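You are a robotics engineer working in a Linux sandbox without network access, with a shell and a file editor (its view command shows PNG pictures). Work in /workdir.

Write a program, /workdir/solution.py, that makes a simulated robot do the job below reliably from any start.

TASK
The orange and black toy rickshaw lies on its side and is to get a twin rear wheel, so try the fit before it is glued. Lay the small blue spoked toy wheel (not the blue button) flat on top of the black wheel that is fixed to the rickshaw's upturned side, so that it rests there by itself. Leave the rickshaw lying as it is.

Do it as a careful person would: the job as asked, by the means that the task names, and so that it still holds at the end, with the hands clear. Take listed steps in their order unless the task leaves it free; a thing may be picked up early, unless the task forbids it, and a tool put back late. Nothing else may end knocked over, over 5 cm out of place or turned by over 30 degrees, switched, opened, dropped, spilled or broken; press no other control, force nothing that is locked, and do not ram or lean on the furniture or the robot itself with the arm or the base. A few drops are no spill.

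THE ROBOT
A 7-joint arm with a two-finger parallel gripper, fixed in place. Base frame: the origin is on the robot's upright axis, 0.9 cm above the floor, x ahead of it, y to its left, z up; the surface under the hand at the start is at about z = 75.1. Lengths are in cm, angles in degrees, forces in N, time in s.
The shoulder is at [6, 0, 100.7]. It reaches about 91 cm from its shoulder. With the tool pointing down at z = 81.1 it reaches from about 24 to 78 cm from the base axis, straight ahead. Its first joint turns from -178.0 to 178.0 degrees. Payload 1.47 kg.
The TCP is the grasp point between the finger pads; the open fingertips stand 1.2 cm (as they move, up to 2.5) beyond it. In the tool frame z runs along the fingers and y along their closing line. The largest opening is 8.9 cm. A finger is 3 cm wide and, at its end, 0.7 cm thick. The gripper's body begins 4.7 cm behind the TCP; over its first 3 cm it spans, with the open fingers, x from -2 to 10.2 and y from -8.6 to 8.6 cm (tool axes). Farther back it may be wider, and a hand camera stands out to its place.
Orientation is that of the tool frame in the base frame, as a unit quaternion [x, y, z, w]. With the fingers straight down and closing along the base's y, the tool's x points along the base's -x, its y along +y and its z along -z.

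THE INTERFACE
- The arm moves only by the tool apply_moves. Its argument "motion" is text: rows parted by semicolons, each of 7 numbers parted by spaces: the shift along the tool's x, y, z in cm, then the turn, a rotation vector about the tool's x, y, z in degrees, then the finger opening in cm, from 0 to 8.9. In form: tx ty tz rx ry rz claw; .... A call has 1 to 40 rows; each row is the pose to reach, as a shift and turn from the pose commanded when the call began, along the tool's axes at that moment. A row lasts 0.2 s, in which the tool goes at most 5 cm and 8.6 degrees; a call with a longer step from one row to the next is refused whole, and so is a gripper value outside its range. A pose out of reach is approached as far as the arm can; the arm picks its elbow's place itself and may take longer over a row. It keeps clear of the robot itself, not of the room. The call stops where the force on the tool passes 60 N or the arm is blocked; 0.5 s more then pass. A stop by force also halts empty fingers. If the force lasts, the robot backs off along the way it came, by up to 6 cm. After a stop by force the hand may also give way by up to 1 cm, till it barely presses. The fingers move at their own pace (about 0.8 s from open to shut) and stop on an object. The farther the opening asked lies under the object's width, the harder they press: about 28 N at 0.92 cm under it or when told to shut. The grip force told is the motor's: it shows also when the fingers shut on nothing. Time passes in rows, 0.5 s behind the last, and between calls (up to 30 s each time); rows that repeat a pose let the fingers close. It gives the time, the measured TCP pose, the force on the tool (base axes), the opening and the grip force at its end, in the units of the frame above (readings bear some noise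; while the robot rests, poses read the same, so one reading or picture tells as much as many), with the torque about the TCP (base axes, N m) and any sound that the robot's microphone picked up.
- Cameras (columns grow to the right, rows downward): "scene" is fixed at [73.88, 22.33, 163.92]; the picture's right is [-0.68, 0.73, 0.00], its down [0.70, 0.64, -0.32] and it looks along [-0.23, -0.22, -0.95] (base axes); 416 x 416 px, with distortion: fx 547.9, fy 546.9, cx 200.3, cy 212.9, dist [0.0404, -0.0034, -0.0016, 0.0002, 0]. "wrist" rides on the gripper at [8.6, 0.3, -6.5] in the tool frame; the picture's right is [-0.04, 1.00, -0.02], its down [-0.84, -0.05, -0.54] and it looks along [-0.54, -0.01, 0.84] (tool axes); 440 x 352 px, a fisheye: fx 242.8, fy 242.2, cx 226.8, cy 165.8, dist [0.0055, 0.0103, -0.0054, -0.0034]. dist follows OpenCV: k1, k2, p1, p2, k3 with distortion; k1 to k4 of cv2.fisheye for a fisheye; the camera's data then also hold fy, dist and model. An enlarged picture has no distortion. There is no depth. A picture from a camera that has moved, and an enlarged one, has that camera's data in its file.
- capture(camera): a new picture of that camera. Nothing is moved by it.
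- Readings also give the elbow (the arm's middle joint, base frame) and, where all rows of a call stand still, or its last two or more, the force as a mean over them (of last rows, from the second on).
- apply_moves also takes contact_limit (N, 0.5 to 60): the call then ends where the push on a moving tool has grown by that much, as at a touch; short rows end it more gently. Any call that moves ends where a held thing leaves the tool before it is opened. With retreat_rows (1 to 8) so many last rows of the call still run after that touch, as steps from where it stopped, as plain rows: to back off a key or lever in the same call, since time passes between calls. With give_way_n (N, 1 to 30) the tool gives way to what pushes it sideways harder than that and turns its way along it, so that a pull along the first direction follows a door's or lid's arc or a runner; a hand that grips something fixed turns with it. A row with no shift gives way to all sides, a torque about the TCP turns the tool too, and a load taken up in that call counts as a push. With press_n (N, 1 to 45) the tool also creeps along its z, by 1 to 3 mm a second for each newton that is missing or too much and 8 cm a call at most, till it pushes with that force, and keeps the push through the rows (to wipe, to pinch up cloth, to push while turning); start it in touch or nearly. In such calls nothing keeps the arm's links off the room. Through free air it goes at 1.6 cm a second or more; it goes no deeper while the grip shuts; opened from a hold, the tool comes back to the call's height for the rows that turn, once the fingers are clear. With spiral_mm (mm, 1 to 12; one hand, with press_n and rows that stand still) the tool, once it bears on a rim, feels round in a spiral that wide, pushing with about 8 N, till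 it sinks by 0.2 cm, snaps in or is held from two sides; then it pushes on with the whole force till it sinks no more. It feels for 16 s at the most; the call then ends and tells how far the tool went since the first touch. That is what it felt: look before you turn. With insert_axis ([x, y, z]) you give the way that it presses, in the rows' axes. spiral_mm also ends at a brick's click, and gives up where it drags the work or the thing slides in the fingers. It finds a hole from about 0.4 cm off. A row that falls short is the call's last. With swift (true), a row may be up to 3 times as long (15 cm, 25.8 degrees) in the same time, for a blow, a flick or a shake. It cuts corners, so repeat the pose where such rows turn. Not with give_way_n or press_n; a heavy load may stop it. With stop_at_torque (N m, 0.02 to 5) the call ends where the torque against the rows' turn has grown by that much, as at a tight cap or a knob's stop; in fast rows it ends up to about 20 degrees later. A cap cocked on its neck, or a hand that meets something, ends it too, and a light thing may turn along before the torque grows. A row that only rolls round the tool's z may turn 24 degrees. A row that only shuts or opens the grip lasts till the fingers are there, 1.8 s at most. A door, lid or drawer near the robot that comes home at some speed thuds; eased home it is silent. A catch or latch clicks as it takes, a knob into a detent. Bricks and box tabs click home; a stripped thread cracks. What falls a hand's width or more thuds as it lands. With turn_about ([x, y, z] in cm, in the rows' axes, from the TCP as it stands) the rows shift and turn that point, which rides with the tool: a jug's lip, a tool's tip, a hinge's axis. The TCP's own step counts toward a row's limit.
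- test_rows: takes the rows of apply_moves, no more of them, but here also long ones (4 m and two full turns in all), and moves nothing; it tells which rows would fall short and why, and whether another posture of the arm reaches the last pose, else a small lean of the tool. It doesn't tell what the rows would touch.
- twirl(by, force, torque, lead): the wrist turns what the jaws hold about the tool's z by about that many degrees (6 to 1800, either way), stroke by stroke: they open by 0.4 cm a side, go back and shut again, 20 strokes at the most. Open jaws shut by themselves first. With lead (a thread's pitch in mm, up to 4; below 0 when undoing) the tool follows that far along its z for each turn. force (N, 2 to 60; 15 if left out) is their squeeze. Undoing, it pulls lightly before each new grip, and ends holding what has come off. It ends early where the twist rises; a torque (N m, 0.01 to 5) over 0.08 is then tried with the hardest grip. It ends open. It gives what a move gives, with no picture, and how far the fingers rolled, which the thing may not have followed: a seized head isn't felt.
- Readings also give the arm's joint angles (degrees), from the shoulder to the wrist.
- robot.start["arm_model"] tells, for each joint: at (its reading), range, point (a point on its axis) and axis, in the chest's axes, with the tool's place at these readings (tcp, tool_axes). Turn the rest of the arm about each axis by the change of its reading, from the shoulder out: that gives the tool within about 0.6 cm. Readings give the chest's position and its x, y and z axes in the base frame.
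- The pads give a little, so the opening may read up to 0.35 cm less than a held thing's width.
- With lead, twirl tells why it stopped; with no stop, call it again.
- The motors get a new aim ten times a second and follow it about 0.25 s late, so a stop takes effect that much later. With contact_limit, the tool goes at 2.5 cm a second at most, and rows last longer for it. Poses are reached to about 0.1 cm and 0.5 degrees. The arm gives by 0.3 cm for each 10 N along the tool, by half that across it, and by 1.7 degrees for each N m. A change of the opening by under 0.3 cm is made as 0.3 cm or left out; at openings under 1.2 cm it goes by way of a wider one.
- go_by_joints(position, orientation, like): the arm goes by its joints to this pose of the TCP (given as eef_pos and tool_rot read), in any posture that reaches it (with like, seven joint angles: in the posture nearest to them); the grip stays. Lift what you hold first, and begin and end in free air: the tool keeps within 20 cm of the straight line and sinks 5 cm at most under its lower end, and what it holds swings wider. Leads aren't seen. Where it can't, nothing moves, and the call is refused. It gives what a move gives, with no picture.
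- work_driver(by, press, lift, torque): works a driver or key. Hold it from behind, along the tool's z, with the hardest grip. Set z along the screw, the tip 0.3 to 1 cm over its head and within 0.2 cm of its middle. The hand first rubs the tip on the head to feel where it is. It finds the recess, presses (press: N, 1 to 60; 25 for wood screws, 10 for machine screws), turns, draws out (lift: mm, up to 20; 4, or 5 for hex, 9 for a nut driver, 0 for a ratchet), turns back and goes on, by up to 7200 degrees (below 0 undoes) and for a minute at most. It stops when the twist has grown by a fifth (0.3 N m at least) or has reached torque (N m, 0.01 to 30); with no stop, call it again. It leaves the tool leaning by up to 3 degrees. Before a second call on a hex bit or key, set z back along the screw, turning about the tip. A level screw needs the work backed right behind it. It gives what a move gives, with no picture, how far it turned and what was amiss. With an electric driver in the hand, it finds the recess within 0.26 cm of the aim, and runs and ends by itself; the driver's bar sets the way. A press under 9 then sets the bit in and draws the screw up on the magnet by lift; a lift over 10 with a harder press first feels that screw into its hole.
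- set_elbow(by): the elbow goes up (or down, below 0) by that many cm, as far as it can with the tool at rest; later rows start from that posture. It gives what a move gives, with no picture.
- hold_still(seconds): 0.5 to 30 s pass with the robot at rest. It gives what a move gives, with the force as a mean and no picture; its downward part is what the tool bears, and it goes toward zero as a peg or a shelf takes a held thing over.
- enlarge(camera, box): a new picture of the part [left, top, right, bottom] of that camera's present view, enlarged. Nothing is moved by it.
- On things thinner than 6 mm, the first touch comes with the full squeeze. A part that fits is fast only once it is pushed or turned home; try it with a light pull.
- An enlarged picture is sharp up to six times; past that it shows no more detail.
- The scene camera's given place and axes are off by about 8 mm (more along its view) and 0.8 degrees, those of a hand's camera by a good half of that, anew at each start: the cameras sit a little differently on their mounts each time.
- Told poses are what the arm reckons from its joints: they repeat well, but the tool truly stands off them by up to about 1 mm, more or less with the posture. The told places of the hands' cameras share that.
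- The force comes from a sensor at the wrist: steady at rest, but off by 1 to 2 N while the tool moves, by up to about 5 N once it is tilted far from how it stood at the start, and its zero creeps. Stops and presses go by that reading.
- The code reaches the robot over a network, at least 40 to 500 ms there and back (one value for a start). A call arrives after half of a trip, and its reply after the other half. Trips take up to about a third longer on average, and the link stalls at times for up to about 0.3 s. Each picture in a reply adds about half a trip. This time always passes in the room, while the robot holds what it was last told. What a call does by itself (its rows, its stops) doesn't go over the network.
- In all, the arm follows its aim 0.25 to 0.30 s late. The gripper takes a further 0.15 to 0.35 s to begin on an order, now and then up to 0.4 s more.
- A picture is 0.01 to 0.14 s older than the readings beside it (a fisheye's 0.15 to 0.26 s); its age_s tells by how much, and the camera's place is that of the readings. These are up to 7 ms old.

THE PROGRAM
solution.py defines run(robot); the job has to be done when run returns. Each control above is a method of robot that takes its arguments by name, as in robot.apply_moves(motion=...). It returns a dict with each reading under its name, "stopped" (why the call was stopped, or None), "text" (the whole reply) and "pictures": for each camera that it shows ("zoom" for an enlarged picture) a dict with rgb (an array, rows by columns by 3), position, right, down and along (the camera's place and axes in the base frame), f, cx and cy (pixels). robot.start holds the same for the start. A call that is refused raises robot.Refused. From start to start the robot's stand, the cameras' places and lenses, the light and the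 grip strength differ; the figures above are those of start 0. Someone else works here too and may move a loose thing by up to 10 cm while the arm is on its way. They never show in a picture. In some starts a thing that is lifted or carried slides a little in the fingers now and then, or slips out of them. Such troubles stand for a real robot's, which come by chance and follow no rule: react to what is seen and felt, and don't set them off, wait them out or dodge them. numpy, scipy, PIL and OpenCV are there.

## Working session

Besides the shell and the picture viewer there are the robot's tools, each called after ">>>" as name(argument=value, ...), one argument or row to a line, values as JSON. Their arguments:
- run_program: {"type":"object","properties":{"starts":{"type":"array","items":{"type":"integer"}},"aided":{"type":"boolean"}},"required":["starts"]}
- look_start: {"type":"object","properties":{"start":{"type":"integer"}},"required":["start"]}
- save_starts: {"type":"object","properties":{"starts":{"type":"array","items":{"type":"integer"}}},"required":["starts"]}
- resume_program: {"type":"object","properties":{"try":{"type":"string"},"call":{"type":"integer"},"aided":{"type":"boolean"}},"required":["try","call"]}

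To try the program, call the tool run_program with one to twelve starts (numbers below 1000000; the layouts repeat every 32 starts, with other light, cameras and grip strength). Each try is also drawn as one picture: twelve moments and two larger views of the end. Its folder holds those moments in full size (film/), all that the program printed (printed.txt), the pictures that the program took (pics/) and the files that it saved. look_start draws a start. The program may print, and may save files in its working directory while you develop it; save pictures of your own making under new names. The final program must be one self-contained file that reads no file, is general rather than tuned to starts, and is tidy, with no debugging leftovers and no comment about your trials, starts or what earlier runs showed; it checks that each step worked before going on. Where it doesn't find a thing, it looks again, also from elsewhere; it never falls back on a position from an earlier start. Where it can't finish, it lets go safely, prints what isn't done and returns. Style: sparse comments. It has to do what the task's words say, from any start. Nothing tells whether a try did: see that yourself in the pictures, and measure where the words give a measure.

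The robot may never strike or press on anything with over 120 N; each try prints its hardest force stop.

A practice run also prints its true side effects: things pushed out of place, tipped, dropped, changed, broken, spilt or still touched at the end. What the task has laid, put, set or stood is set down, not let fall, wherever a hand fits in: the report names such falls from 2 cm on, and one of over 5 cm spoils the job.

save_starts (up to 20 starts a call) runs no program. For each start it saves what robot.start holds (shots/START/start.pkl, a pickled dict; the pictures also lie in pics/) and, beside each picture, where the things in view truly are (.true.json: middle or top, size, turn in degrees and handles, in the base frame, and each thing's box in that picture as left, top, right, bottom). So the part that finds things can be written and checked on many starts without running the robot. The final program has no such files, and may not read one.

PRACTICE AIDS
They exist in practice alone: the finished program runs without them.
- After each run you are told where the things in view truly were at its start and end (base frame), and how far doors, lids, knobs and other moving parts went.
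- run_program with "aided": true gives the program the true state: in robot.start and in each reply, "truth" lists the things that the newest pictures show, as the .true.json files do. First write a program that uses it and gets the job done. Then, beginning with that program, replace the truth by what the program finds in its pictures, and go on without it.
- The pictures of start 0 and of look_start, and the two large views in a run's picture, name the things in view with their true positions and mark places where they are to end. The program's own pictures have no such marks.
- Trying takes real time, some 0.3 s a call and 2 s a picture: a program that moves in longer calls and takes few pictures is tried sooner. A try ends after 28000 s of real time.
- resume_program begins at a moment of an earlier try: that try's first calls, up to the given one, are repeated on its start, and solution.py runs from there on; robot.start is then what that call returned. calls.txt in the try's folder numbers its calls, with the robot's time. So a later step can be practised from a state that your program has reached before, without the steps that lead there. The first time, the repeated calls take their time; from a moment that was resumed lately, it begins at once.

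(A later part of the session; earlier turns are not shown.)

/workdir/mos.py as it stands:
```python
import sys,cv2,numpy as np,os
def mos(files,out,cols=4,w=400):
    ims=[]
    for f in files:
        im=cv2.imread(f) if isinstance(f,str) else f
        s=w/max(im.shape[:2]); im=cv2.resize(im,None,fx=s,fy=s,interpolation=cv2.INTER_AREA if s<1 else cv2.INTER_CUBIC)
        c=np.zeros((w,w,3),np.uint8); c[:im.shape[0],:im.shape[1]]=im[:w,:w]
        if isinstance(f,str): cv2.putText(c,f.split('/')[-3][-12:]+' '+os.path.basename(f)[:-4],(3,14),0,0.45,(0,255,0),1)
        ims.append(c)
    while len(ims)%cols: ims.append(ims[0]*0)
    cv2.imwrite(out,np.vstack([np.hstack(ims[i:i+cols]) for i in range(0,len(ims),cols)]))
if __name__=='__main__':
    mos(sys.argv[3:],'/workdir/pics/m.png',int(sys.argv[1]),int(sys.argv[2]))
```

>>> run_program(
  starts=[5001,5004,5007,5010,5013,5016,5019,5022,5025,5028,5031,5034],
)

```text
start 5001: the program ran to its end; ended at 84 s after 59 calls; force stops 0; side effects: none; picture: runs/029_start5001/film.png
truly, at the start (base frame, cm): toy wheel middle [6.5, -43.1, 76.0], turned -175.0 degrees; toy wheel middle [6.6, -73.4, 80.5], turned -165.0 degrees; sponge middle [43.2, -40.5, 77.4]; wooden plaque middle [43.1, -59.5, 76.3], turned 159.0 degrees; sanding block middle [63.2, -39.7, 77.2], turned -161.0 degrees; mixing cup middle [41.5, -73.9, 77.4], turned 177.0 degrees; mixing cup middle [49.9, -72.3, 77.4], turned -139.0 degrees
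truly, at the end (base frame, cm): toy wheel middle [6.8, -73.4, 81.0], turned -176.0 degrees; toy wheel middle [6.8, -73.4, 80.5], turned -166.0 degrees; toy wheel middle [-0.8, -67.4, 76.0], turned -150.0 degrees; toy rickshaw middle [9.4, -76.5, 78.3], turned -89.0 degrees; toy wheel middle [-2.4, -68.7, 76.0], turned -125.0 degrees; toy wheel middle [-2.5, -66.4, 76.0], turned -175.0 degrees; newspaper middle [7.2, -72.2, 75.8], its own corners [[23.6, -59.3, 78.0], [-10.4, -58.7, 76.4], [-10.1, -86.2, 75.8], [24.8, -85.8, 76.2]], 100% lying open; orange paint jar middle [-12.3, -70.7, 77.6], turned 150.0 degrees; red paint jar middle [-13.1, -67.4, 77.6], turned 157.0 degrees; yellow paint jar cap middle [-11.5, -74.5, 76.4], turned -175.0 degrees; green paint jar middle [-14.5, -73.0, 77.6], turned 123.0 degrees; blue paint jar middle [-15.5, -70.0, 77.6], turned 115.0 degrees; yellow paint jar middle [-16.3, -66.8, 77.6], turned 125.0 degrees; orange paint jar cap middle [-13.0, -77.2, 76.4], turned -175.0 degrees; blue paint jar cap middle [-13.9, -80.4, 76.4], turned -175.0 degrees; green paint jar cap middle [-16.0, -78.0, 76.4], turned -175.0 degrees
truly, parts that move: glue gun trigger slides from 0 (shut) to 14 (open) mm: -0 at the start, -0 to -0 on the way, -0 at the end; glue gun stand turns from 0 (shut) to 80 (open) degrees: 0 at the start, 0 to 0 on the way, 0 at the end
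Done: the blue wheel rests on the rickshaw's black wheel.

start 5004: the program ran to its end; ended at 77 s after 59 calls; force stops 0; side effects: none; picture: runs/029_start5004/film.png
truly, at the start (base frame, cm): toy wheel middle [44.8, 9.9, 76.0], turned -89.0 degrees; toy wheel middle [75.0, 7.9, 80.5], turned -79.0 degrees; glue gun middle [60.8, -18.5, 77.9], turned 8.0 degrees; glue gun trigger middle [59.3, -20.1, 77.8], slid to -0.0 (shut 0.0, open 1.4); glue gun stand middle [67.2, -20.3, 78.7], turned to 0.0 degrees (shut 0.0, open 80.0); rear axle middle [55.2, -39.6, 76.9], turned to 0.0 degrees (shut 0.0, open 360.0); yellow paint jar middle [66.8, -14.4, 77.6], turned -149.0 degrees; red paint jar middle [67.6, -11.3, 77.6], turned -117.0 degrees; toy truck middle [56.0, -43.1, 78.2], turned -77.0 degrees; clay saucer middle [69.3, -22.3, 76.4], turned -89.0 degrees; blue paint jar middle [70.1, -13.9, 77.6], turned -159.0 degrees; orange paint jar middle [70.9, -10.8, 77.6], turned -124.0 degrees; glue gun cord middle [54.7, -46.3, 76.4]; front axle middle [56.7, -46.3, 76.9], turned to 0.0 degrees (shut 0.0, open 360.0); green paint jar middle [73.1, -13.1, 77.6], turned -151.0 degrees; toy wheel middle [67.3, -0.6, 76.0], turned -89.0 degrees
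truly, at the end (base frame, cm): toy wheel middle [75.1, 8.0, 81.0], turned -94.0 degrees; toy wheel middle [74.9, 7.9, 80.5], turned -79.0 degrees; toy wheel middle [68.5, 1.0, 76.0], turned -64.0 degrees; toy wheel middle [69.6, -0.7, 76.0], turned -39.0 degrees; toy rickshaw middle [78.2, 10.3, 78.2], turned -2.0 degrees; toy wheel middle [67.4, -0.6, 76.0], turned -89.0 degrees; newspaper middle [73.9, 8.6, 75.8], its own corners [[62.2, 25.8, 78.0], [59.1, -8.0, 76.3], [86.5, -9.7, 75.7], [88.7, 25.1, 76.1]], 100% lying open; orange paint jar middle [70.9, -10.8, 77.6], turned -124.0 degrees; red paint jar middle [67.6, -11.3, 77.6], turned -117.0 degrees; yellow paint jar cap middle [74.8, -10.2, 76.4], turned -90.0 degrees; green paint jar middle [73.1, -13.1, 77.6], turned -151.0 degrees; blue paint jar middle [70.1, -13.9, 77.6], turned -159.0 degrees; orange paint jar cap middle [77.4, -11.9, 76.3], turned -89.0 degrees; yellow paint jar middle [66.8, -14.4, 77.6], turned -149.0 degrees; blue paint jar cap middle [80.5, -13.0, 76.3], turned -89.0 degrees; green paint jar cap middle [77.9, -15.0, 76.3], turned -89.0 degrees
truly, parts that move: glue gun trigger slides from 0 (shut) to 14 (open) mm: -0 at the start, -0 to -0 on the way, -0 at the end; glue gun stand turns from 0 (shut) to 80 (open) degrees: 0 at the start, 0 to 0 on the way, 0 at the end; rear axle turns from 0 (shut) to 360 (open) degrees: 0 at the start, 0 to 0 on the way, 0 at the end; front axle turns from 0 (shut) to 360 (open) degrees: 0 at the start, 0 to 0 on the way, 0 at the end
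Done: the blue wheel rests on the rickshaw's black wheel.

start 5007: the program ran to its end; ended at 75 s after 56 calls; force stops 0; side effects: none; picture: runs/029_start5007/film.png
truly, at the start (base frame, cm): toy wheel middle [46.9, 6.1, 75.6], turned -86.0 degrees; toy wheel middle [77.1, 5.9, 80.1], turned -76.0 degrees; sponge middle [46.6, 42.0, 76.9]; wooden plaque middle [60.4, 40.0, 75.9], turned -81.0 degrees; sanding block middle [43.1, 60.0, 76.8], turned -120.0 degrees
truly, at the end (base frame, cm): toy wheel middle [77.1, 5.9, 80.6], turned -91.0 degrees; toy wheel middle [77.1, 6.1, 80.1], turned -76.0 degrees; toy wheel middle [71.1, -1.4, 75.6], turned -61.0 degrees; toy rickshaw middle [80.3, 8.7, 77.8], turned 1.0 degrees; toy wheel middle [72.3, -3.1, 75.6], turned -36.0 degrees; toy wheel middle [70.0, -3.1, 75.6], turned -86.0 degrees; newspaper middle [76.0, 6.5, 75.4], its own corners [[63.3, 23.1, 77.6], [62.2, -10.9, 75.9], [89.7, -11.0, 75.3], [89.8, 23.9, 75.7]], 100% lying open; orange paint jar middle [74.1, -13.0, 77.2], turned -121.0 degrees; red paint jar middle [70.8, -13.8, 77.2], turned -114.0 degrees; yellow paint jar cap middle [78.1, -12.2, 75.9], turned -86.0 degrees; green paint jar middle [76.5, -15.2, 77.2], turned -148.0 degrees; blue paint jar middle [73.5, -16.2, 77.2], turned -156.0 degrees; orange paint jar cap middle [80.7, -13.8, 75.9], turned -86.0 degrees; yellow paint jar middle [70.3, -16.9, 77.2], turned -146.0 degrees; blue paint jar cap middle [83.9, -14.7, 75.9], turned -86.0 degrees; green paint jar cap middle [81.4, -16.8, 75.9], turned -86.0 degrees
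truly, parts that move: glue gun trigger slides from 0 (shut) to 14 (open) mm: -0 at the start, -0 to -0 on the way, -0 at the end; glue gun stand turns from 0 (shut) to 80 (open) degrees: 0 at the start, 0 to 0 on the way, 0 at the end
Done: the blue wheel rests on the rickshaw's black wheel.

start 5010: the program ran to its end; ended at 86 s after 59 calls; force stops 0; side effects: none; picture: runs/029_start5010/film.png
truly, at the start (base frame, cm): toy wheel middle [46.0, 0.7, 75.9], turned -94.0 degrees; toy wheel middle [75.9, -3.8, 80.4], turned -84.0 degrees; toy wheel middle [67.6, -11.7, 75.9], turned -94.0 degrees; toy wheel middle [68.9, -10.2, 75.9], turned -69.0 degrees; toy wheel middle [69.9, -12.0, 75.9], turned -44.0 degrees; newspaper middle [74.9, -3.0, 75.7], its own corners [[64.6, 15.1, 77.9], [58.8, -18.4, 76.3], [86.0, -22.3, 75.7], [90.9, 12.3, 76.1]], 100% lying open; red paint jar middle [67.0, -22.3, 77.5], turned -122.0 degrees; toy rickshaw middle [79.4, -1.6, 78.2], turned -6.0 degrees; glue gun trigger middle [58.0, -30.5, 77.7], slid to -0.0 (shut 0.0, open 1.4); yellow paint jar middle [66.0, -25.4, 77.5], turned -154.0 degrees; orange paint jar middle [70.3, -22.1, 77.5], turned -129.0 degrees; glue gun middle [59.6, -29.0, 77.9], turned 3.0 degrees; blue paint jar middle [69.2, -25.1, 77.5], turned -164.0 degrees; sponge middle [48.8, 37.9, 77.3]; green paint jar middle [72.3, -24.6, 77.5], turned -156.0 degrees; glue gun stand middle [65.8, -31.3, 78.6], turned to 0.0 degrees (shut 0.0, open 80.0)
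truly, at the end (base frame, cm): toy wheel middle [76.0, -3.9, 80.9], turned -99.0 degrees; toy wheel middle [75.9, -3.8, 80.4], turned -84.0 degrees; toy wheel middle [68.9, -10.2, 75.9], turned -69.0 degrees; toy wheel middle [69.9, -12.0, 75.9], turned -44.0 degrees; toy rickshaw middle [79.4, -1.6, 78.2], turned -6.0 degrees; toy wheel middle [67.6, -11.7, 75.9], turned -94.0 degrees; newspaper middle [74.9, -3.0, 75.7], its own corners [[64.6, 15.1, 77.9], [58.8, -18.4, 76.3], [86.0, -22.3, 75.7], [90.9, 12.3, 76.1]], 100% lying open; orange paint jar middle [70.3, -22.1, 77.5], turned -129.0 degrees; red paint jar middle [67.0, -22.3, 77.5], turned -122.0 degrees; yellow paint jar cap middle [74.3, -21.9, 76.3], turned -94.0 degrees; green paint jar middle [72.3, -24.6, 77.5], turned -156.0 degrees; blue paint jar middle [69.2, -25.1, 77.5], turned -164.0 degrees; yellow paint jar middle [66.0, -25.4, 77.5], turned -154.0 degrees; orange paint jar cap middle [76.7, -23.8, 76.3], turned -94.0 degrees; blue paint jar cap middle [79.7, -25.1, 76.3], turned -94.0 degrees; green paint jar cap middle [77.0, -26.8, 76.3], turned -94.0 degrees
truly, parts that move: glue gun trigger slides from 0 (shut) to 14 (open) mm: -0 at the start, -0 to -0 on the way, -0 at the end; glue gun stand turns from 0 (shut) to 80 (open) degrees: 0 at the start, 0 to 0 on the way, 0 at the end
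Done: the blue wheel rests on the rickshaw's black wheel.

start 5013: the program ran to its end; ended at 106 s after 81 calls; force stops 0; side effects: none; picture: runs/029_start5013/film.png
truly, at the start (base frame, cm): toy wheel middle [48.0, 8.3, 75.9], turned -89.0 degrees; toy wheel middle [78.3, 6.7, 80.5], turned -79.0 degrees; toy wheel middle [70.7, -2.0, 76.0], turned -89.0 degrees; toy wheel middle [71.9, -0.3, 76.0], turned -64.0 degrees; toy wheel middle [73.0, -2.0, 76.0], turned -39.0 degrees; red paint jar middle [71.1, -12.6, 77.6], turned -117.0 degrees; glue gun trigger middle [62.9, -21.6, 77.7], slid to -0.0 (shut 0.0, open 1.4); newspaper middle [77.1, 7.3, 75.7], its own corners [[65.2, 24.4, 78.0], [62.6, -9.4, 76.3], [90.0, -10.8, 75.7], [91.7, 24.1, 76.1]], 100% lying open; yellow paint jar middle [70.4, -15.8, 77.6], turned -149.0 degrees; orange paint jar middle [74.4, -12.1, 77.6], turned -124.0 degrees; glue gun middle [64.4, -19.9, 77.9], turned 9.0 degrees; toy rickshaw middle [81.5, 9.1, 78.2], turned -1.0 degrees; blue paint jar middle [73.6, -15.2, 77.6], turned -159.0 degrees; glue gun stand middle [70.8, -21.6, 78.7], turned to 0.0 degrees (shut 0.0, open 80.0); green paint jar middle [76.7, -14.4, 77.6], turned -151.0 degrees; yellow paint jar cap middle [78.4, -11.5, 76.3], turned -89.0 degrees
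truly, at the end (base frame, cm): toy wheel middle [78.2, 6.8, 81.0], turned -93.0 degrees; toy wheel middle [78.2, 6.7, 80.4], turned -79.0 degrees; toy wheel middle [71.9, -0.3, 76.0], turned -64.0 degrees; toy wheel middle [73.0, -2.0, 76.0], turned -39.0 degrees; toy wheel middle [70.7, -1.9, 76.0], turned -89.0 degrees; toy rickshaw middle [81.5, 9.1, 78.2], turned -1.0 degrees; newspaper middle [77.2, 7.3, 75.7], its own corners [[65.2, 24.5, 78.0], [62.6, -9.4, 76.3], [90.0, -10.7, 75.7], [91.7, 24.1, 76.1]], 100% lying open; orange paint jar middle [74.4, -12.1, 77.6], turned -124.0 degrees; red paint jar middle [71.1, -12.6, 77.6], turned -117.0 degrees; yellow paint jar cap middle [78.4, -11.5, 76.3], turned -89.0 degrees; green paint jar middle [76.7, -14.4, 77.6], turned -151.0 degrees; blue paint jar middle [73.6, -15.2, 77.6], turned -159.0 degrees; yellow paint jar middle [70.4, -15.8, 77.6], turned -149.0 degrees; orange paint jar cap middle [81.0, -13.1, 76.3], turned -89.0 degrees; blue paint jar cap middle [84.1, -14.2, 76.3], turned -89.0 degrees; green paint jar cap middle [81.5, -16.1, 76.3], turned -89.0 degrees
truly, parts that move: glue gun trigger slides from 0 (shut) to 14 (open) mm: -0 at the start, -0 to -0 on the way, -0 at the end; glue gun stand turns from 0 (shut) to 80 (open) degrees: 0 at the start, 0 to 0 on the way, 0 at the end
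Trying again: the wheel has left the fingers.
Done: the blue wheel rests on the rickshaw's black wheel.

start 5016: the program ran to its end; ended at 82 s after 56 calls; force stops 0; side effects: none; picture: runs/029_start5016/film.png
truly, at the start (base frame, cm): toy wheel middle [45.5, 8.4, 77.2], turned -90.0 degrees; toy wheel middle [75.6, 6.1, 81.7], turned -80.0 degrees; toy wheel middle [67.9, -2.4, 77.2], turned -90.0 degrees; toy wheel middle [69.1, -0.8, 77.2], turned -65.0 degrees; toy wheel middle [70.2, -2.5, 77.2], turned -40.0 degrees; newspaper middle [74.5, 6.7, 77.0], its own corners [[63.0, 24.1, 79.3], [59.6, -9.7, 77.6], [87.0, -11.7, 77.0], [89.5, 23.1, 77.4]], 100% lying open; red paint jar middle [68.0, -13.1, 78.8], turned -118.0 degrees; yellow paint jar middle [67.2, -16.2, 78.8], turned -150.0 degrees; toy rickshaw middle [78.9, 8.4, 79.5], turned -2.0 degrees; glue gun trigger middle [59.6, -21.8, 79.0], slid to -0.0 (shut 0.0, open 1.4); orange paint jar middle [71.4, -12.6, 78.8], turned -125.0 degrees; glue gun middle [61.2, -20.2, 79.2], turned 7.0 degrees; blue paint jar middle [70.5, -15.7, 78.8], turned -160.0 degrees; green paint jar middle [73.5, -14.9, 78.8], turned -152.0 degrees; glue gun stand middle [67.5, -22.1, 79.9], turned to 0.0 degrees (shut 0.0, open 80.0); yellow paint jar cap middle [75.3, -12.1, 77.6], turned -90.0 degrees
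truly, at the end (base frame, cm): toy wheel middle [75.7, 6.1, 82.2], turned -96.0 degrees; toy wheel middle [75.6, 6.1, 81.7], turned -79.0 degrees; toy wheel middle [69.1, -0.8, 77.2], turned -65.0 degrees; toy wheel middle [70.2, -2.5, 77.2], turned -40.0 degrees; toy wheel middle [67.9, -2.4, 77.2], turned -90.0 degrees; toy rickshaw middle [78.9, 8.4, 79.5], turned -2.0 degrees; newspaper middle [74.5, 6.7, 77.0], its own corners [[63.0, 24.1, 79.2], [59.6, -9.7, 77.6], [87.0, -11.7, 77.0], [89.5, 23.1, 77.4]], 100% lying open; orange paint jar middle [71.4, -12.6, 78.8], turned -125.0 degrees; red paint jar middle [68.0, -13.1, 78.8], turned -118.0 degrees; yellow paint jar cap middle [75.3, -12.1, 77.6], turned -90.0 degrees; green paint jar middle [73.5, -14.9, 78.8], turned -152.0 degrees; blue paint jar middle [70.5, -15.7, 78.8], turned -160.0 degrees; yellow paint jar middle [67.2, -16.2, 78.8], turned -150.0 degrees; orange paint jar cap middle [77.9, -13.8, 77.6], turned -90.0 degrees; blue paint jar cap middle [81.0, -14.9, 77.6], turned -90.0 degrees; green paint jar cap middle [78.3, -16.8, 77.6], turned -90.0 degrees
truly, parts that move: glue gun trigger slides from 0 (shut) to 14 (open) mm: -0 at the start, -0 to -0 on the way, -0 at the end; glue gun stand turns from 0 (shut) to 80 (open) degrees: 0 at the start, 0 to 0 on the way, 0 at the end
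Done: the blue wheel rests on the rickshaw's black wheel.

start 5019: the program ran to its end; ended at 94 s after 56 calls; force stops 0; side effects: none; picture: runs/029_start5019/film.png
truly, at the start (base frame, cm): toy wheel middle [48.0, 4.4, 75.4], turned -96.0 degrees; toy wheel middle [77.8, -1.1, 80.0], turned -86.0 degrees; glue gun middle [60.6, -25.7, 77.4], turned 1.0 degrees; glue gun trigger middle [58.9, -27.1, 77.2], slid to -0.0 (shut 0.0, open 1.4); rear axle middle [52.5, -46.0, 76.4], turned to 0.0 degrees (shut 0.0, open 360.0); glue gun stand middle [66.7, -28.2, 78.2], turned to 0.0 degrees (shut 0.0, open 80.0); toy truck middle [52.9, -49.5, 77.7], turned -84.0 degrees; yellow paint jar middle [67.0, -22.4, 77.1], turned -156.0 degrees; glue gun cord middle [50.2, -51.7, 75.8]; red paint jar middle [68.2, -19.3, 77.1], turned -124.0 degrees; front axle middle [53.2, -52.8, 76.4], turned to 0.0 degrees (shut 0.0, open 360.0); clay saucer middle [68.6, -30.5, 75.8], turned -96.0 degrees; blue paint jar middle [70.3, -22.2, 77.1], turned -166.0 degrees; orange paint jar middle [71.5, -19.2, 77.1], turned -131.0 degrees; toy wheel middle [69.2, -8.7, 75.5], turned -96.0 degrees; green paint jar middle [73.4, -21.8, 77.1], turned -158.0 degrees
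truly, at the end (base frame, cm): toy wheel middle [77.9, -1.1, 80.5], turned -102.0 degrees; toy wheel middle [77.8, -1.0, 80.0], turned -86.0 degrees; toy wheel middle [70.5, -7.2, 75.5], turned -71.0 degrees; toy wheel middle [71.5, -9.1, 75.5], turned -46.0 degrees; toy wheel middle [69.2, -8.7, 75.5], turned -96.0 degrees; toy rickshaw middle [81.3, 1.0, 77.7], turned -9.0 degrees; newspaper middle [76.8, -0.3, 75.3], its own corners [[67.1, 18.2, 77.5], [60.2, -15.0, 75.8], [87.2, -20.0, 75.2], [93.4, 14.3, 75.6]], 100% lying open; orange paint jar middle [71.5, -19.2, 77.1], turned -131.0 degrees; red paint jar middle [68.2, -19.3, 77.1], turned -124.0 degrees; yellow paint jar cap middle [75.5, -19.2, 75.8], turned -96.0 degrees; green paint jar middle [73.4, -21.8, 77.1], turned -158.0 degrees; blue paint jar middle [70.3, -22.2, 77.1], turned -166.0 degrees; yellow paint jar middle [67.0, -22.4, 77.1], turned -156.0 degrees; orange paint jar cap middle [77.9, -21.1, 75.8], turned -96.0 degrees; blue paint jar cap middle [80.8, -22.6, 75.8], turned -96.0 degrees; green paint jar cap middle [78.0, -24.2, 75.8], turned -96.0 degrees
truly, parts that move: glue gun trigger slides from 0 (shut) to 14 (open) mm: -0 at the start, -0 to -0 on the way, -0 at the end; rear axle turns from 0 (shut) to 360 (open) degrees: 0 at the start, 0 to 0 on the way, 0 at the end; glue gun stand turns from 0 (shut) to 80 (open) degrees: 0 at the start, 0 to 0 on the way, 0 at the end; front axle turns from 0 (shut) to 360 (open) degrees: 0 at the start, 0 to 0 on the way, 0 at the end
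Done: the blue wheel rests on the rickshaw's black wheel.

start 5022: the program ran to its end; ended at 104 s after 70 calls; force stops 0; side effects: none; picture: runs/029_start5022/film.png
truly, at the start (base frame, cm): toy wheel middle [46.8, 1.9, 75.4], turned -93.0 degrees; toy wheel middle [76.8, -2.2, 80.0], turned -83.0 degrees; glue gun trigger middle [59.0, -29.1, 77.2], slid to -0.0 (shut 0.0, open 1.4); glue gun middle [60.7, -27.6, 77.4], turned 4.0 degrees; yellow paint jar middle [67.0, -24.0, 77.1], turned -153.0 degrees; glue gun stand middle [66.9, -29.8, 78.2], turned to 0.0 degrees (shut 0.0, open 80.0); red paint jar middle [68.0, -20.9, 77.1], turned -121.0 degrees; blue paint jar middle [70.3, -23.6, 77.1], turned -163.0 degrees; orange paint jar middle [71.3, -20.6, 77.1], turned -128.0 degrees; toy wheel middle [68.5, -10.2, 75.5], turned -93.0 degrees; clay saucer middle [68.9, -32.0, 75.8], turned -93.0 degrees; green paint jar middle [73.3, -23.1, 77.1], turned -155.0 degrees; toy wheel middle [69.8, -8.7, 75.5], turned -68.0 degrees; toy wheel middle [70.8, -10.5, 75.5], turned -44.0 degrees; yellow paint jar cap middle [75.3, -20.3, 75.8], turned -93.0 degrees; red paint jar cap middle [74.9, -27.0, 75.8], turned -93.0 degrees
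truly, at the end (base frame, cm): toy wheel middle [76.8, -2.2, 80.5], turned -98.0 degrees; toy wheel middle [76.7, -2.2, 79.9], turned -84.0 degrees; toy wheel middle [69.8, -8.7, 75.5], turned -68.0 degrees; toy wheel middle [70.8, -10.5, 75.5], turned -44.0 degrees; toy wheel middle [68.5, -10.2, 75.5], turned -93.0 degrees; toy rickshaw middle [80.2, -0.1, 77.7], turned -6.0 degrees; newspaper middle [75.7, -1.5, 75.2], its own corners [[65.2, 16.6, 77.5], [59.8, -17.0, 75.7], [87.0, -20.6, 75.2], [91.6, 13.9, 75.6]], 100% lying open; orange paint jar middle [71.3, -20.6, 77.1], turned -128.0 degrees; red paint jar middle [68.0, -20.9, 77.1], turned -121.0 degrees; yellow paint jar cap middle [75.3, -20.3, 75.8], turned -94.0 degrees; green paint jar middle [73.3, -23.1, 77.1], turned -155.0 degrees; blue paint jar middle [70.3, -23.6, 77.1], turned -163.0 degrees; orange paint jar cap middle [77.7, -22.2, 75.8], turned -93.0 degrees; yellow paint jar middle [67.0, -24.0, 77.1], turned -153.0 degrees; blue paint jar cap middle [80.8, -23.5, 75.8], turned -93.0 degrees; green paint jar cap middle [78.0, -25.3, 75.8], turned -93.0 degrees
truly, parts that move: glue gun trigger slides from 0 (shut) to 14 (open) mm: -0 at the start, -0 to -0 on the way, -0 at the end; glue gun stand turns from 0 (shut) to 80 (open) degrees: 0 at the start, 0 to 0 on the way, 0 at the end
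Done: the blue wheel rests on the rickshaw's black wheel.

start 5025: the program ran to its end; ended at 100 s after 62 calls; force stops 0; side effects: none; picture: runs/029_start5025/film.png
truly, at the start (base frame, cm): toy wheel middle [51.6, 10.4, 77.2], turned -83.0 degrees; toy wheel middle [81.8, 11.7, 81.7], turned -73.0 degrees; glue gun trigger middle [69.2, -17.9, 79.0], slid to -0.0 (shut 0.0, open 1.4); glue gun middle [70.5, -16.1, 79.1], turned 14.0 degrees; yellow paint jar middle [76.1, -11.5, 78.8], turned -143.0 degrees; red paint jar middle [76.5, -8.3, 78.8], turned -111.0 degrees; glue gun stand middle [77.0, -17.2, 79.9], turned to 0.0 degrees (shut 0.0, open 80.0); toy wheel middle [75.1, 2.3, 77.2], turned -83.0 degrees; blue paint jar middle [79.3, -10.5, 78.8], turned -153.0 degrees; rear axle middle [67.2, -37.7, 78.1], turned to 0.0 degrees (shut 0.0, open 360.0); orange paint jar middle [79.8, -7.4, 78.8], turned -118.0 degrees; toy wheel middle [76.1, 4.0, 77.2], turned -58.0 degrees; clay saucer middle [79.4, -19.0, 77.6], turned -83.0 degrees; toy wheel middle [77.4, 2.5, 77.2], turned -33.0 degrees; green paint jar middle [82.2, -9.5, 78.8], turned -145.0 degrees; toy truck middle [68.3, -41.1, 79.4], turned -71.0 degrees
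truly, at the end (base frame, cm): toy wheel middle [82.0, 11.8, 82.2], turned -88.0 degrees; toy wheel middle [81.9, 11.7, 81.7], turned -73.0 degrees; toy wheel middle [76.1, 4.1, 77.2], turned -58.0 degrees; toy wheel middle [77.4, 2.5, 77.2], turned -33.0 degrees; toy wheel middle [75.1, 2.3, 77.2], turned -83.0 degrees; toy rickshaw middle [84.9, 14.4, 79.4], turned 4.0 degrees; newspaper middle [80.6, 12.2, 77.0], its own corners [[67.1, 28.1, 79.2], [67.8, -5.9, 77.5], [95.2, -4.6, 76.9], [93.6, 30.2, 77.3]], 100% lying open; orange paint jar middle [79.8, -7.4, 78.8], turned -118.0 degrees; red paint jar middle [76.5, -8.3, 78.8], turned -111.0 degrees; yellow paint jar cap middle [83.6, -6.4, 77.5], turned -83.0 degrees; green paint jar middle [82.2, -9.5, 78.8], turned -145.0 degrees; blue paint jar middle [79.3, -10.5, 78.8], turned -153.0 degrees; orange paint jar cap middle [86.4, -7.8, 77.5], turned -83.0 degrees; yellow paint jar middle [76.1, -11.5, 78.8], turned -143.0 degrees; blue paint jar cap middle [89.6, -8.6, 77.5], turned -83.0 degrees; green paint jar cap middle [87.2, -10.8, 77.5], turned -83.0 degrees
truly, parts that move: glue gun trigger slides from 0 (shut) to 14 (open) mm: -0 at the start, -0 to -0 on the way, -0 at the end; glue gun stand turns from 0 (shut) to 80 (open) degrees: 0 at the start, 0 to 0 on the way, 0 at the end; rear axle turns from 0 (shut) to 360 (open) degrees: 0 at the start, 0 to 0 on the way, 0 at the end
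Done: the blue wheel rests on the rickshaw's black wheel.

start 5028: the program ran to its end; ended at 78 s after 56 calls; force stops 0; side effects: none; picture: runs/029_start5028/film.png
truly, at the start (base frame, cm): toy wheel middle [44.0, 12.3, 76.3], turned -88.0 degrees; toy wheel middle [74.2, 11.2, 80.8], turned -78.0 degrees; sponge middle [43.5, 48.9, 77.7]; toy wheel middle [67.9, 4.0, 76.3], turned -63.0 degrees; toy wheel middle [66.8, 2.4, 76.3], turned -88.0 degrees; newspaper middle [73.1, 11.8, 76.1], its own corners [[60.8, 28.7, 78.3], [58.9, -5.2, 76.7], [86.3, -6.1, 76.1], [87.4, 28.8, 76.5]], 100% lying open; toy wheel middle [69.1, 2.4, 76.3], turned -38.0 degrees; toy rickshaw middle [77.4, 13.7, 78.6], turned 0.0 degrees; mixing cup middle [73.4, 39.4, 77.7], turned -73.0 degrees; wooden plaque middle [60.3, 50.3, 76.6], turned -82.0 degrees; red paint jar middle [67.4, -8.3, 77.9], turned -116.0 degrees
truly, at the end (base frame, cm): toy wheel middle [74.2, 11.2, 81.3], turned -95.0 degrees; toy wheel middle [74.3, 11.2, 80.8], turned -77.0 degrees; toy wheel middle [68.0, 4.0, 76.3], turned -63.0 degrees; toy wheel middle [69.2, 2.4, 76.3], turned -38.0 degrees; toy rickshaw middle [77.5, 13.7, 78.6], turned 0.0 degrees; toy wheel middle [66.9, 2.4, 76.3], turned -88.0 degrees; newspaper middle [73.1, 11.8, 76.1], its own corners [[60.9, 28.7, 78.3], [58.9, -5.2, 76.7], [86.3, -6.1, 76.1], [87.4, 28.8, 76.5]], 100% lying open; orange paint jar middle [70.7, -7.6, 77.9], turned -123.0 degrees; red paint jar middle [67.4, -8.3, 77.9], turned -116.0 degrees; yellow paint jar cap middle [74.6, -7.0, 76.7], turned -88.0 degrees; green paint jar middle [73.0, -9.9, 77.9], turned -150.0 degrees; blue paint jar middle [70.0, -10.7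, 77.9], turned -158.0 degrees; orange paint jar cap middle [77.3, -8.6, 76.7], turned -88.0 degrees; yellow paint jar middle [66.8, -11.4, 77.9], turned -148.0 degrees; blue paint jar cap middle [80.4, -9.6, 76.7], turned -88.0 degrees; green paint jar cap middle [77.9, -11.6, 76.7], turned -88.0 degrees
truly, parts that move: glue gun trigger slides from 0 (shut) to 14 (open) mm: -0 at the start, -0 to -0 on the way, -0 at the end; glue gun stand turns from 0 (shut) to 80 (open) degrees: 0 at the start, 0 to 0 on the way, 0 at the end
Done: the blue wheel rests on the rickshaw's black wheel.

start 5031: the program ran to its end; ended at 75 s after 59 calls; force stops 0; side effects: none; picture: runs/029_start5031/film.png
truly, at the start (base frame, cm): toy wheel middle [15.6, -43.0, 75.6], turned -174.0 degrees; toy wheel middle [16.5, -73.3, 80.1], turned -164.0 degrees; glue gun trigger middle [-13.0, -60.3, 77.4], slid to -0.0 (shut 0.0, open 1.4); glue gun middle [-11.2, -61.7, 77.5], turned -76.0 degrees; glue gun stand middle [-12.4, -68.2, 78.3], turned to 0.0 degrees (shut 0.0, open 80.0); yellow paint jar middle [-6.6, -67.3, 77.2], turned 126.0 degrees; red paint jar middle [-3.4, -67.7, 77.2], turned 158.0 degrees; rear axle middle [-32.8, -58.1, 76.5], turned to 0.0 degrees (shut 0.0, open 360.0); blue paint jar middle [-5.7, -70.5, 77.2], turned 116.0 degrees; clay saucer middle [-14.2, -70.5, 76.0], turned -174.0 degrees; toy truck middle [-36.1, -59.2, 77.8], turned -162.0 degrees; orange paint jar middle [-2.5, -71.0, 77.2], turned 151.0 degrees; toy wheel middle [7.2, -66.5, 75.6], turned -174.0 degrees; green paint jar middle [-4.6, -73.4, 77.2], turned 124.0 degrees; toy wheel middle [8.9, -67.5, 75.6], turned -149.0 degrees; toy wheel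 middle [7.4, -68.8, 75.6], turned -124.0 degrees
truly, at the end (base frame, cm): toy wheel middle [16.4, -73.4, 80.6], turned -180.0 degrees; toy wheel middle [16.5, -73.3, 80.1], turned -164.0 degrees; toy wheel middle [8.9, -67.5, 75.6], turned -149.0 degrees; toy rickshaw middle [19.2, -76.4, 77.8], turned -86.0 degrees; toy wheel middle [7.4, -68.8, 75.6], turned -124.0 degrees; toy wheel middle [7.2, -66.5, 75.6], turned -174.0 degrees; newspaper middle [17.0, -72.1, 75.4], its own corners [[33.1, -58.8, 77.6], [-0.9, -59.0, 75.9], [0.0, -86.5, 75.3], [34.9, -85.3, 75.7]], 100% lying open; orange paint jar middle [-2.5, -71.0, 77.2], turned 151.0 degrees; red paint jar middle [-3.4, -67.7, 77.2], turned 158.0 degrees; yellow paint jar cap middle [-1.6, -74.9, 76.0], turned -174.0 degrees; green paint jar middle [-4.6, -73.4, 77.2], turned 124.0 degrees; blue paint jar middle [-5.7, -70.5, 77.2], turned 116.0 degrees; orange paint jar cap middle [-3.1, -77.6, 75.9], turned -174.0 degrees; yellow paint jar middle [-6.6, -67.3, 77.2], turned 126.0 degrees; blue paint jar cap middle [-3.9, -80.8, 75.9], turned -174.0 degrees; green paint jar cap middle [-6.0, -78.4, 75.9], turned -174.0 degrees
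truly, parts that move: glue gun trigger slides from 0 (shut) to 14 (open) mm: -0 at the start, -0 to -0 on the way, -0 at the end; glue gun stand turns from 0 (shut) to 80 (open) degrees: 0 at the start, 0 to 0 on the way, 0 at the end; rear axle turns from 0 (shut) to 360 (open) degrees: 0 at the start, 0 to 0 on the way, 0 at the end
Done: the blue wheel rests on the rickshaw's black wheel.

start 5034: the program ran to its end; ended at 88 s after 60 calls; force stops 0; side effects: none; picture: runs/029_start5034/film.png
truly, at the start (base frame, cm): toy wheel middle [47.8, 10.5, 75.8], turned -86.0 degrees; toy wheel middle [78.1, 10.1, 80.3], turned -76.0 degrees; glue gun trigger middle [63.9, -18.7, 77.6], slid to -0.0 (shut 0.0, open 1.4); toy wheel middle [70.9, 1.2, 75.8], turned -86.0 degrees; glue gun middle [65.3, -17.0, 77.7], turned 11.0 degrees; toy wheel middle [72.0, 2.8, 75.8], turned -61.0 degrees; red paint jar middle [71.7, -9.5, 77.4], turned -114.0 degrees; toy wheel middle [73.2, 1.2, 75.8], turned -36.0 degrees; yellow paint jar middle [71.1, -12.6, 77.4], turned -146.0 degrees; orange paint jar middle [75.0, -8.8, 77.4], turned -121.0 degrees; blue paint jar middle [74.3, -11.9, 77.4], turned -156.0 degrees; newspaper middle [76.9, 10.7, 75.6], its own corners [[64.3, 27.3, 77.8], [63.1, -6.6, 76.2], [90.6, -6.8, 75.5], [90.8, 28.1, 76.0]], 100% lying open; green paint jar middle [77.3, -11.0, 77.4], turned -148.0 degrees
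truly, at the end (base frame, cm): toy wheel middle [78.1, 10.2, 80.8], turned -92.0 degrees; toy wheel middle [78.1, 10.2, 80.3], turned -76.0 degrees; toy wheel middle [72.0, 2.8, 75.8], turned -61.0 degrees; toy wheel middle [73.2, 1.2, 75.8], turned -36.0 degrees; toy wheel middle [70.9, 1.2, 75.8], turned -86.0 degrees; toy rickshaw middle [81.3, 12.7, 78.0], turned 2.0 degrees; newspaper middle [76.9, 10.7, 75.6], its own corners [[64.3, 27.3, 77.8], [63.1, -6.6, 76.2], [90.6, -6.8, 75.5], [90.8, 28.1, 76.0]], 100% lying open; orange paint jar middle [75.0, -8.8, 77.4], turned -121.0 degrees; red paint jar middle [71.7, -9.5, 77.4], turned -114.0 degrees; yellow paint jar cap middle [78.9, -8.0, 76.2], turned -86.0 degrees; green paint jar middle [77.3, -11.0, 77.4], turned -148.0 degrees; blue paint jar middle [74.3, -11.9, 77.4], turned -156.0 degrees; yellow paint jar middle [71.1, -12.6, 77.4], turned -146.0 degrees; orange paint jar cap middle [81.6, -9.5, 76.2], turned -86.0 degrees; blue paint jar cap middle [84.8, -10.5, 76.2], turned -86.0 degrees; green paint jar cap middle [82.2, -12.5, 76.2], turned -86.0 degrees
truly, parts that move: glue gun trigger slides from 0 (shut) to 14 (open) mm: -0 at the start, -0 to -0 on the way, -0 at the end; glue gun stand turns from 0 (shut) to 80 (open) degrees: 0 at the start, 0 to 0 on the way, 0 at the end
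Done: the blue wheel rests on the rickshaw's black wheel.
```

```bash
cd /workdir && md5sum solution.py && ls -d runs/029_* && for d in runs/029_*; do cmp solution.py $d/solution.py; done; python3 mos.py 6 240 $(for d in runs/029_*; do ls $d/pics/*zoom.png | tail -1; done); wc -l solution.py
```

```text
22553dbf2d36aabe9c711edb1cbf3bba  solution.py
runs/029_start5001
runs/029_start5004
runs/029_start5007
runs/029_start5010
runs/029_start5013
runs/029_start5016
runs/029_start5019
runs/029_start5022
runs/029_start5025
runs/029_start5028
runs/029_start5031
runs/029_start5034
856 solution.py
```

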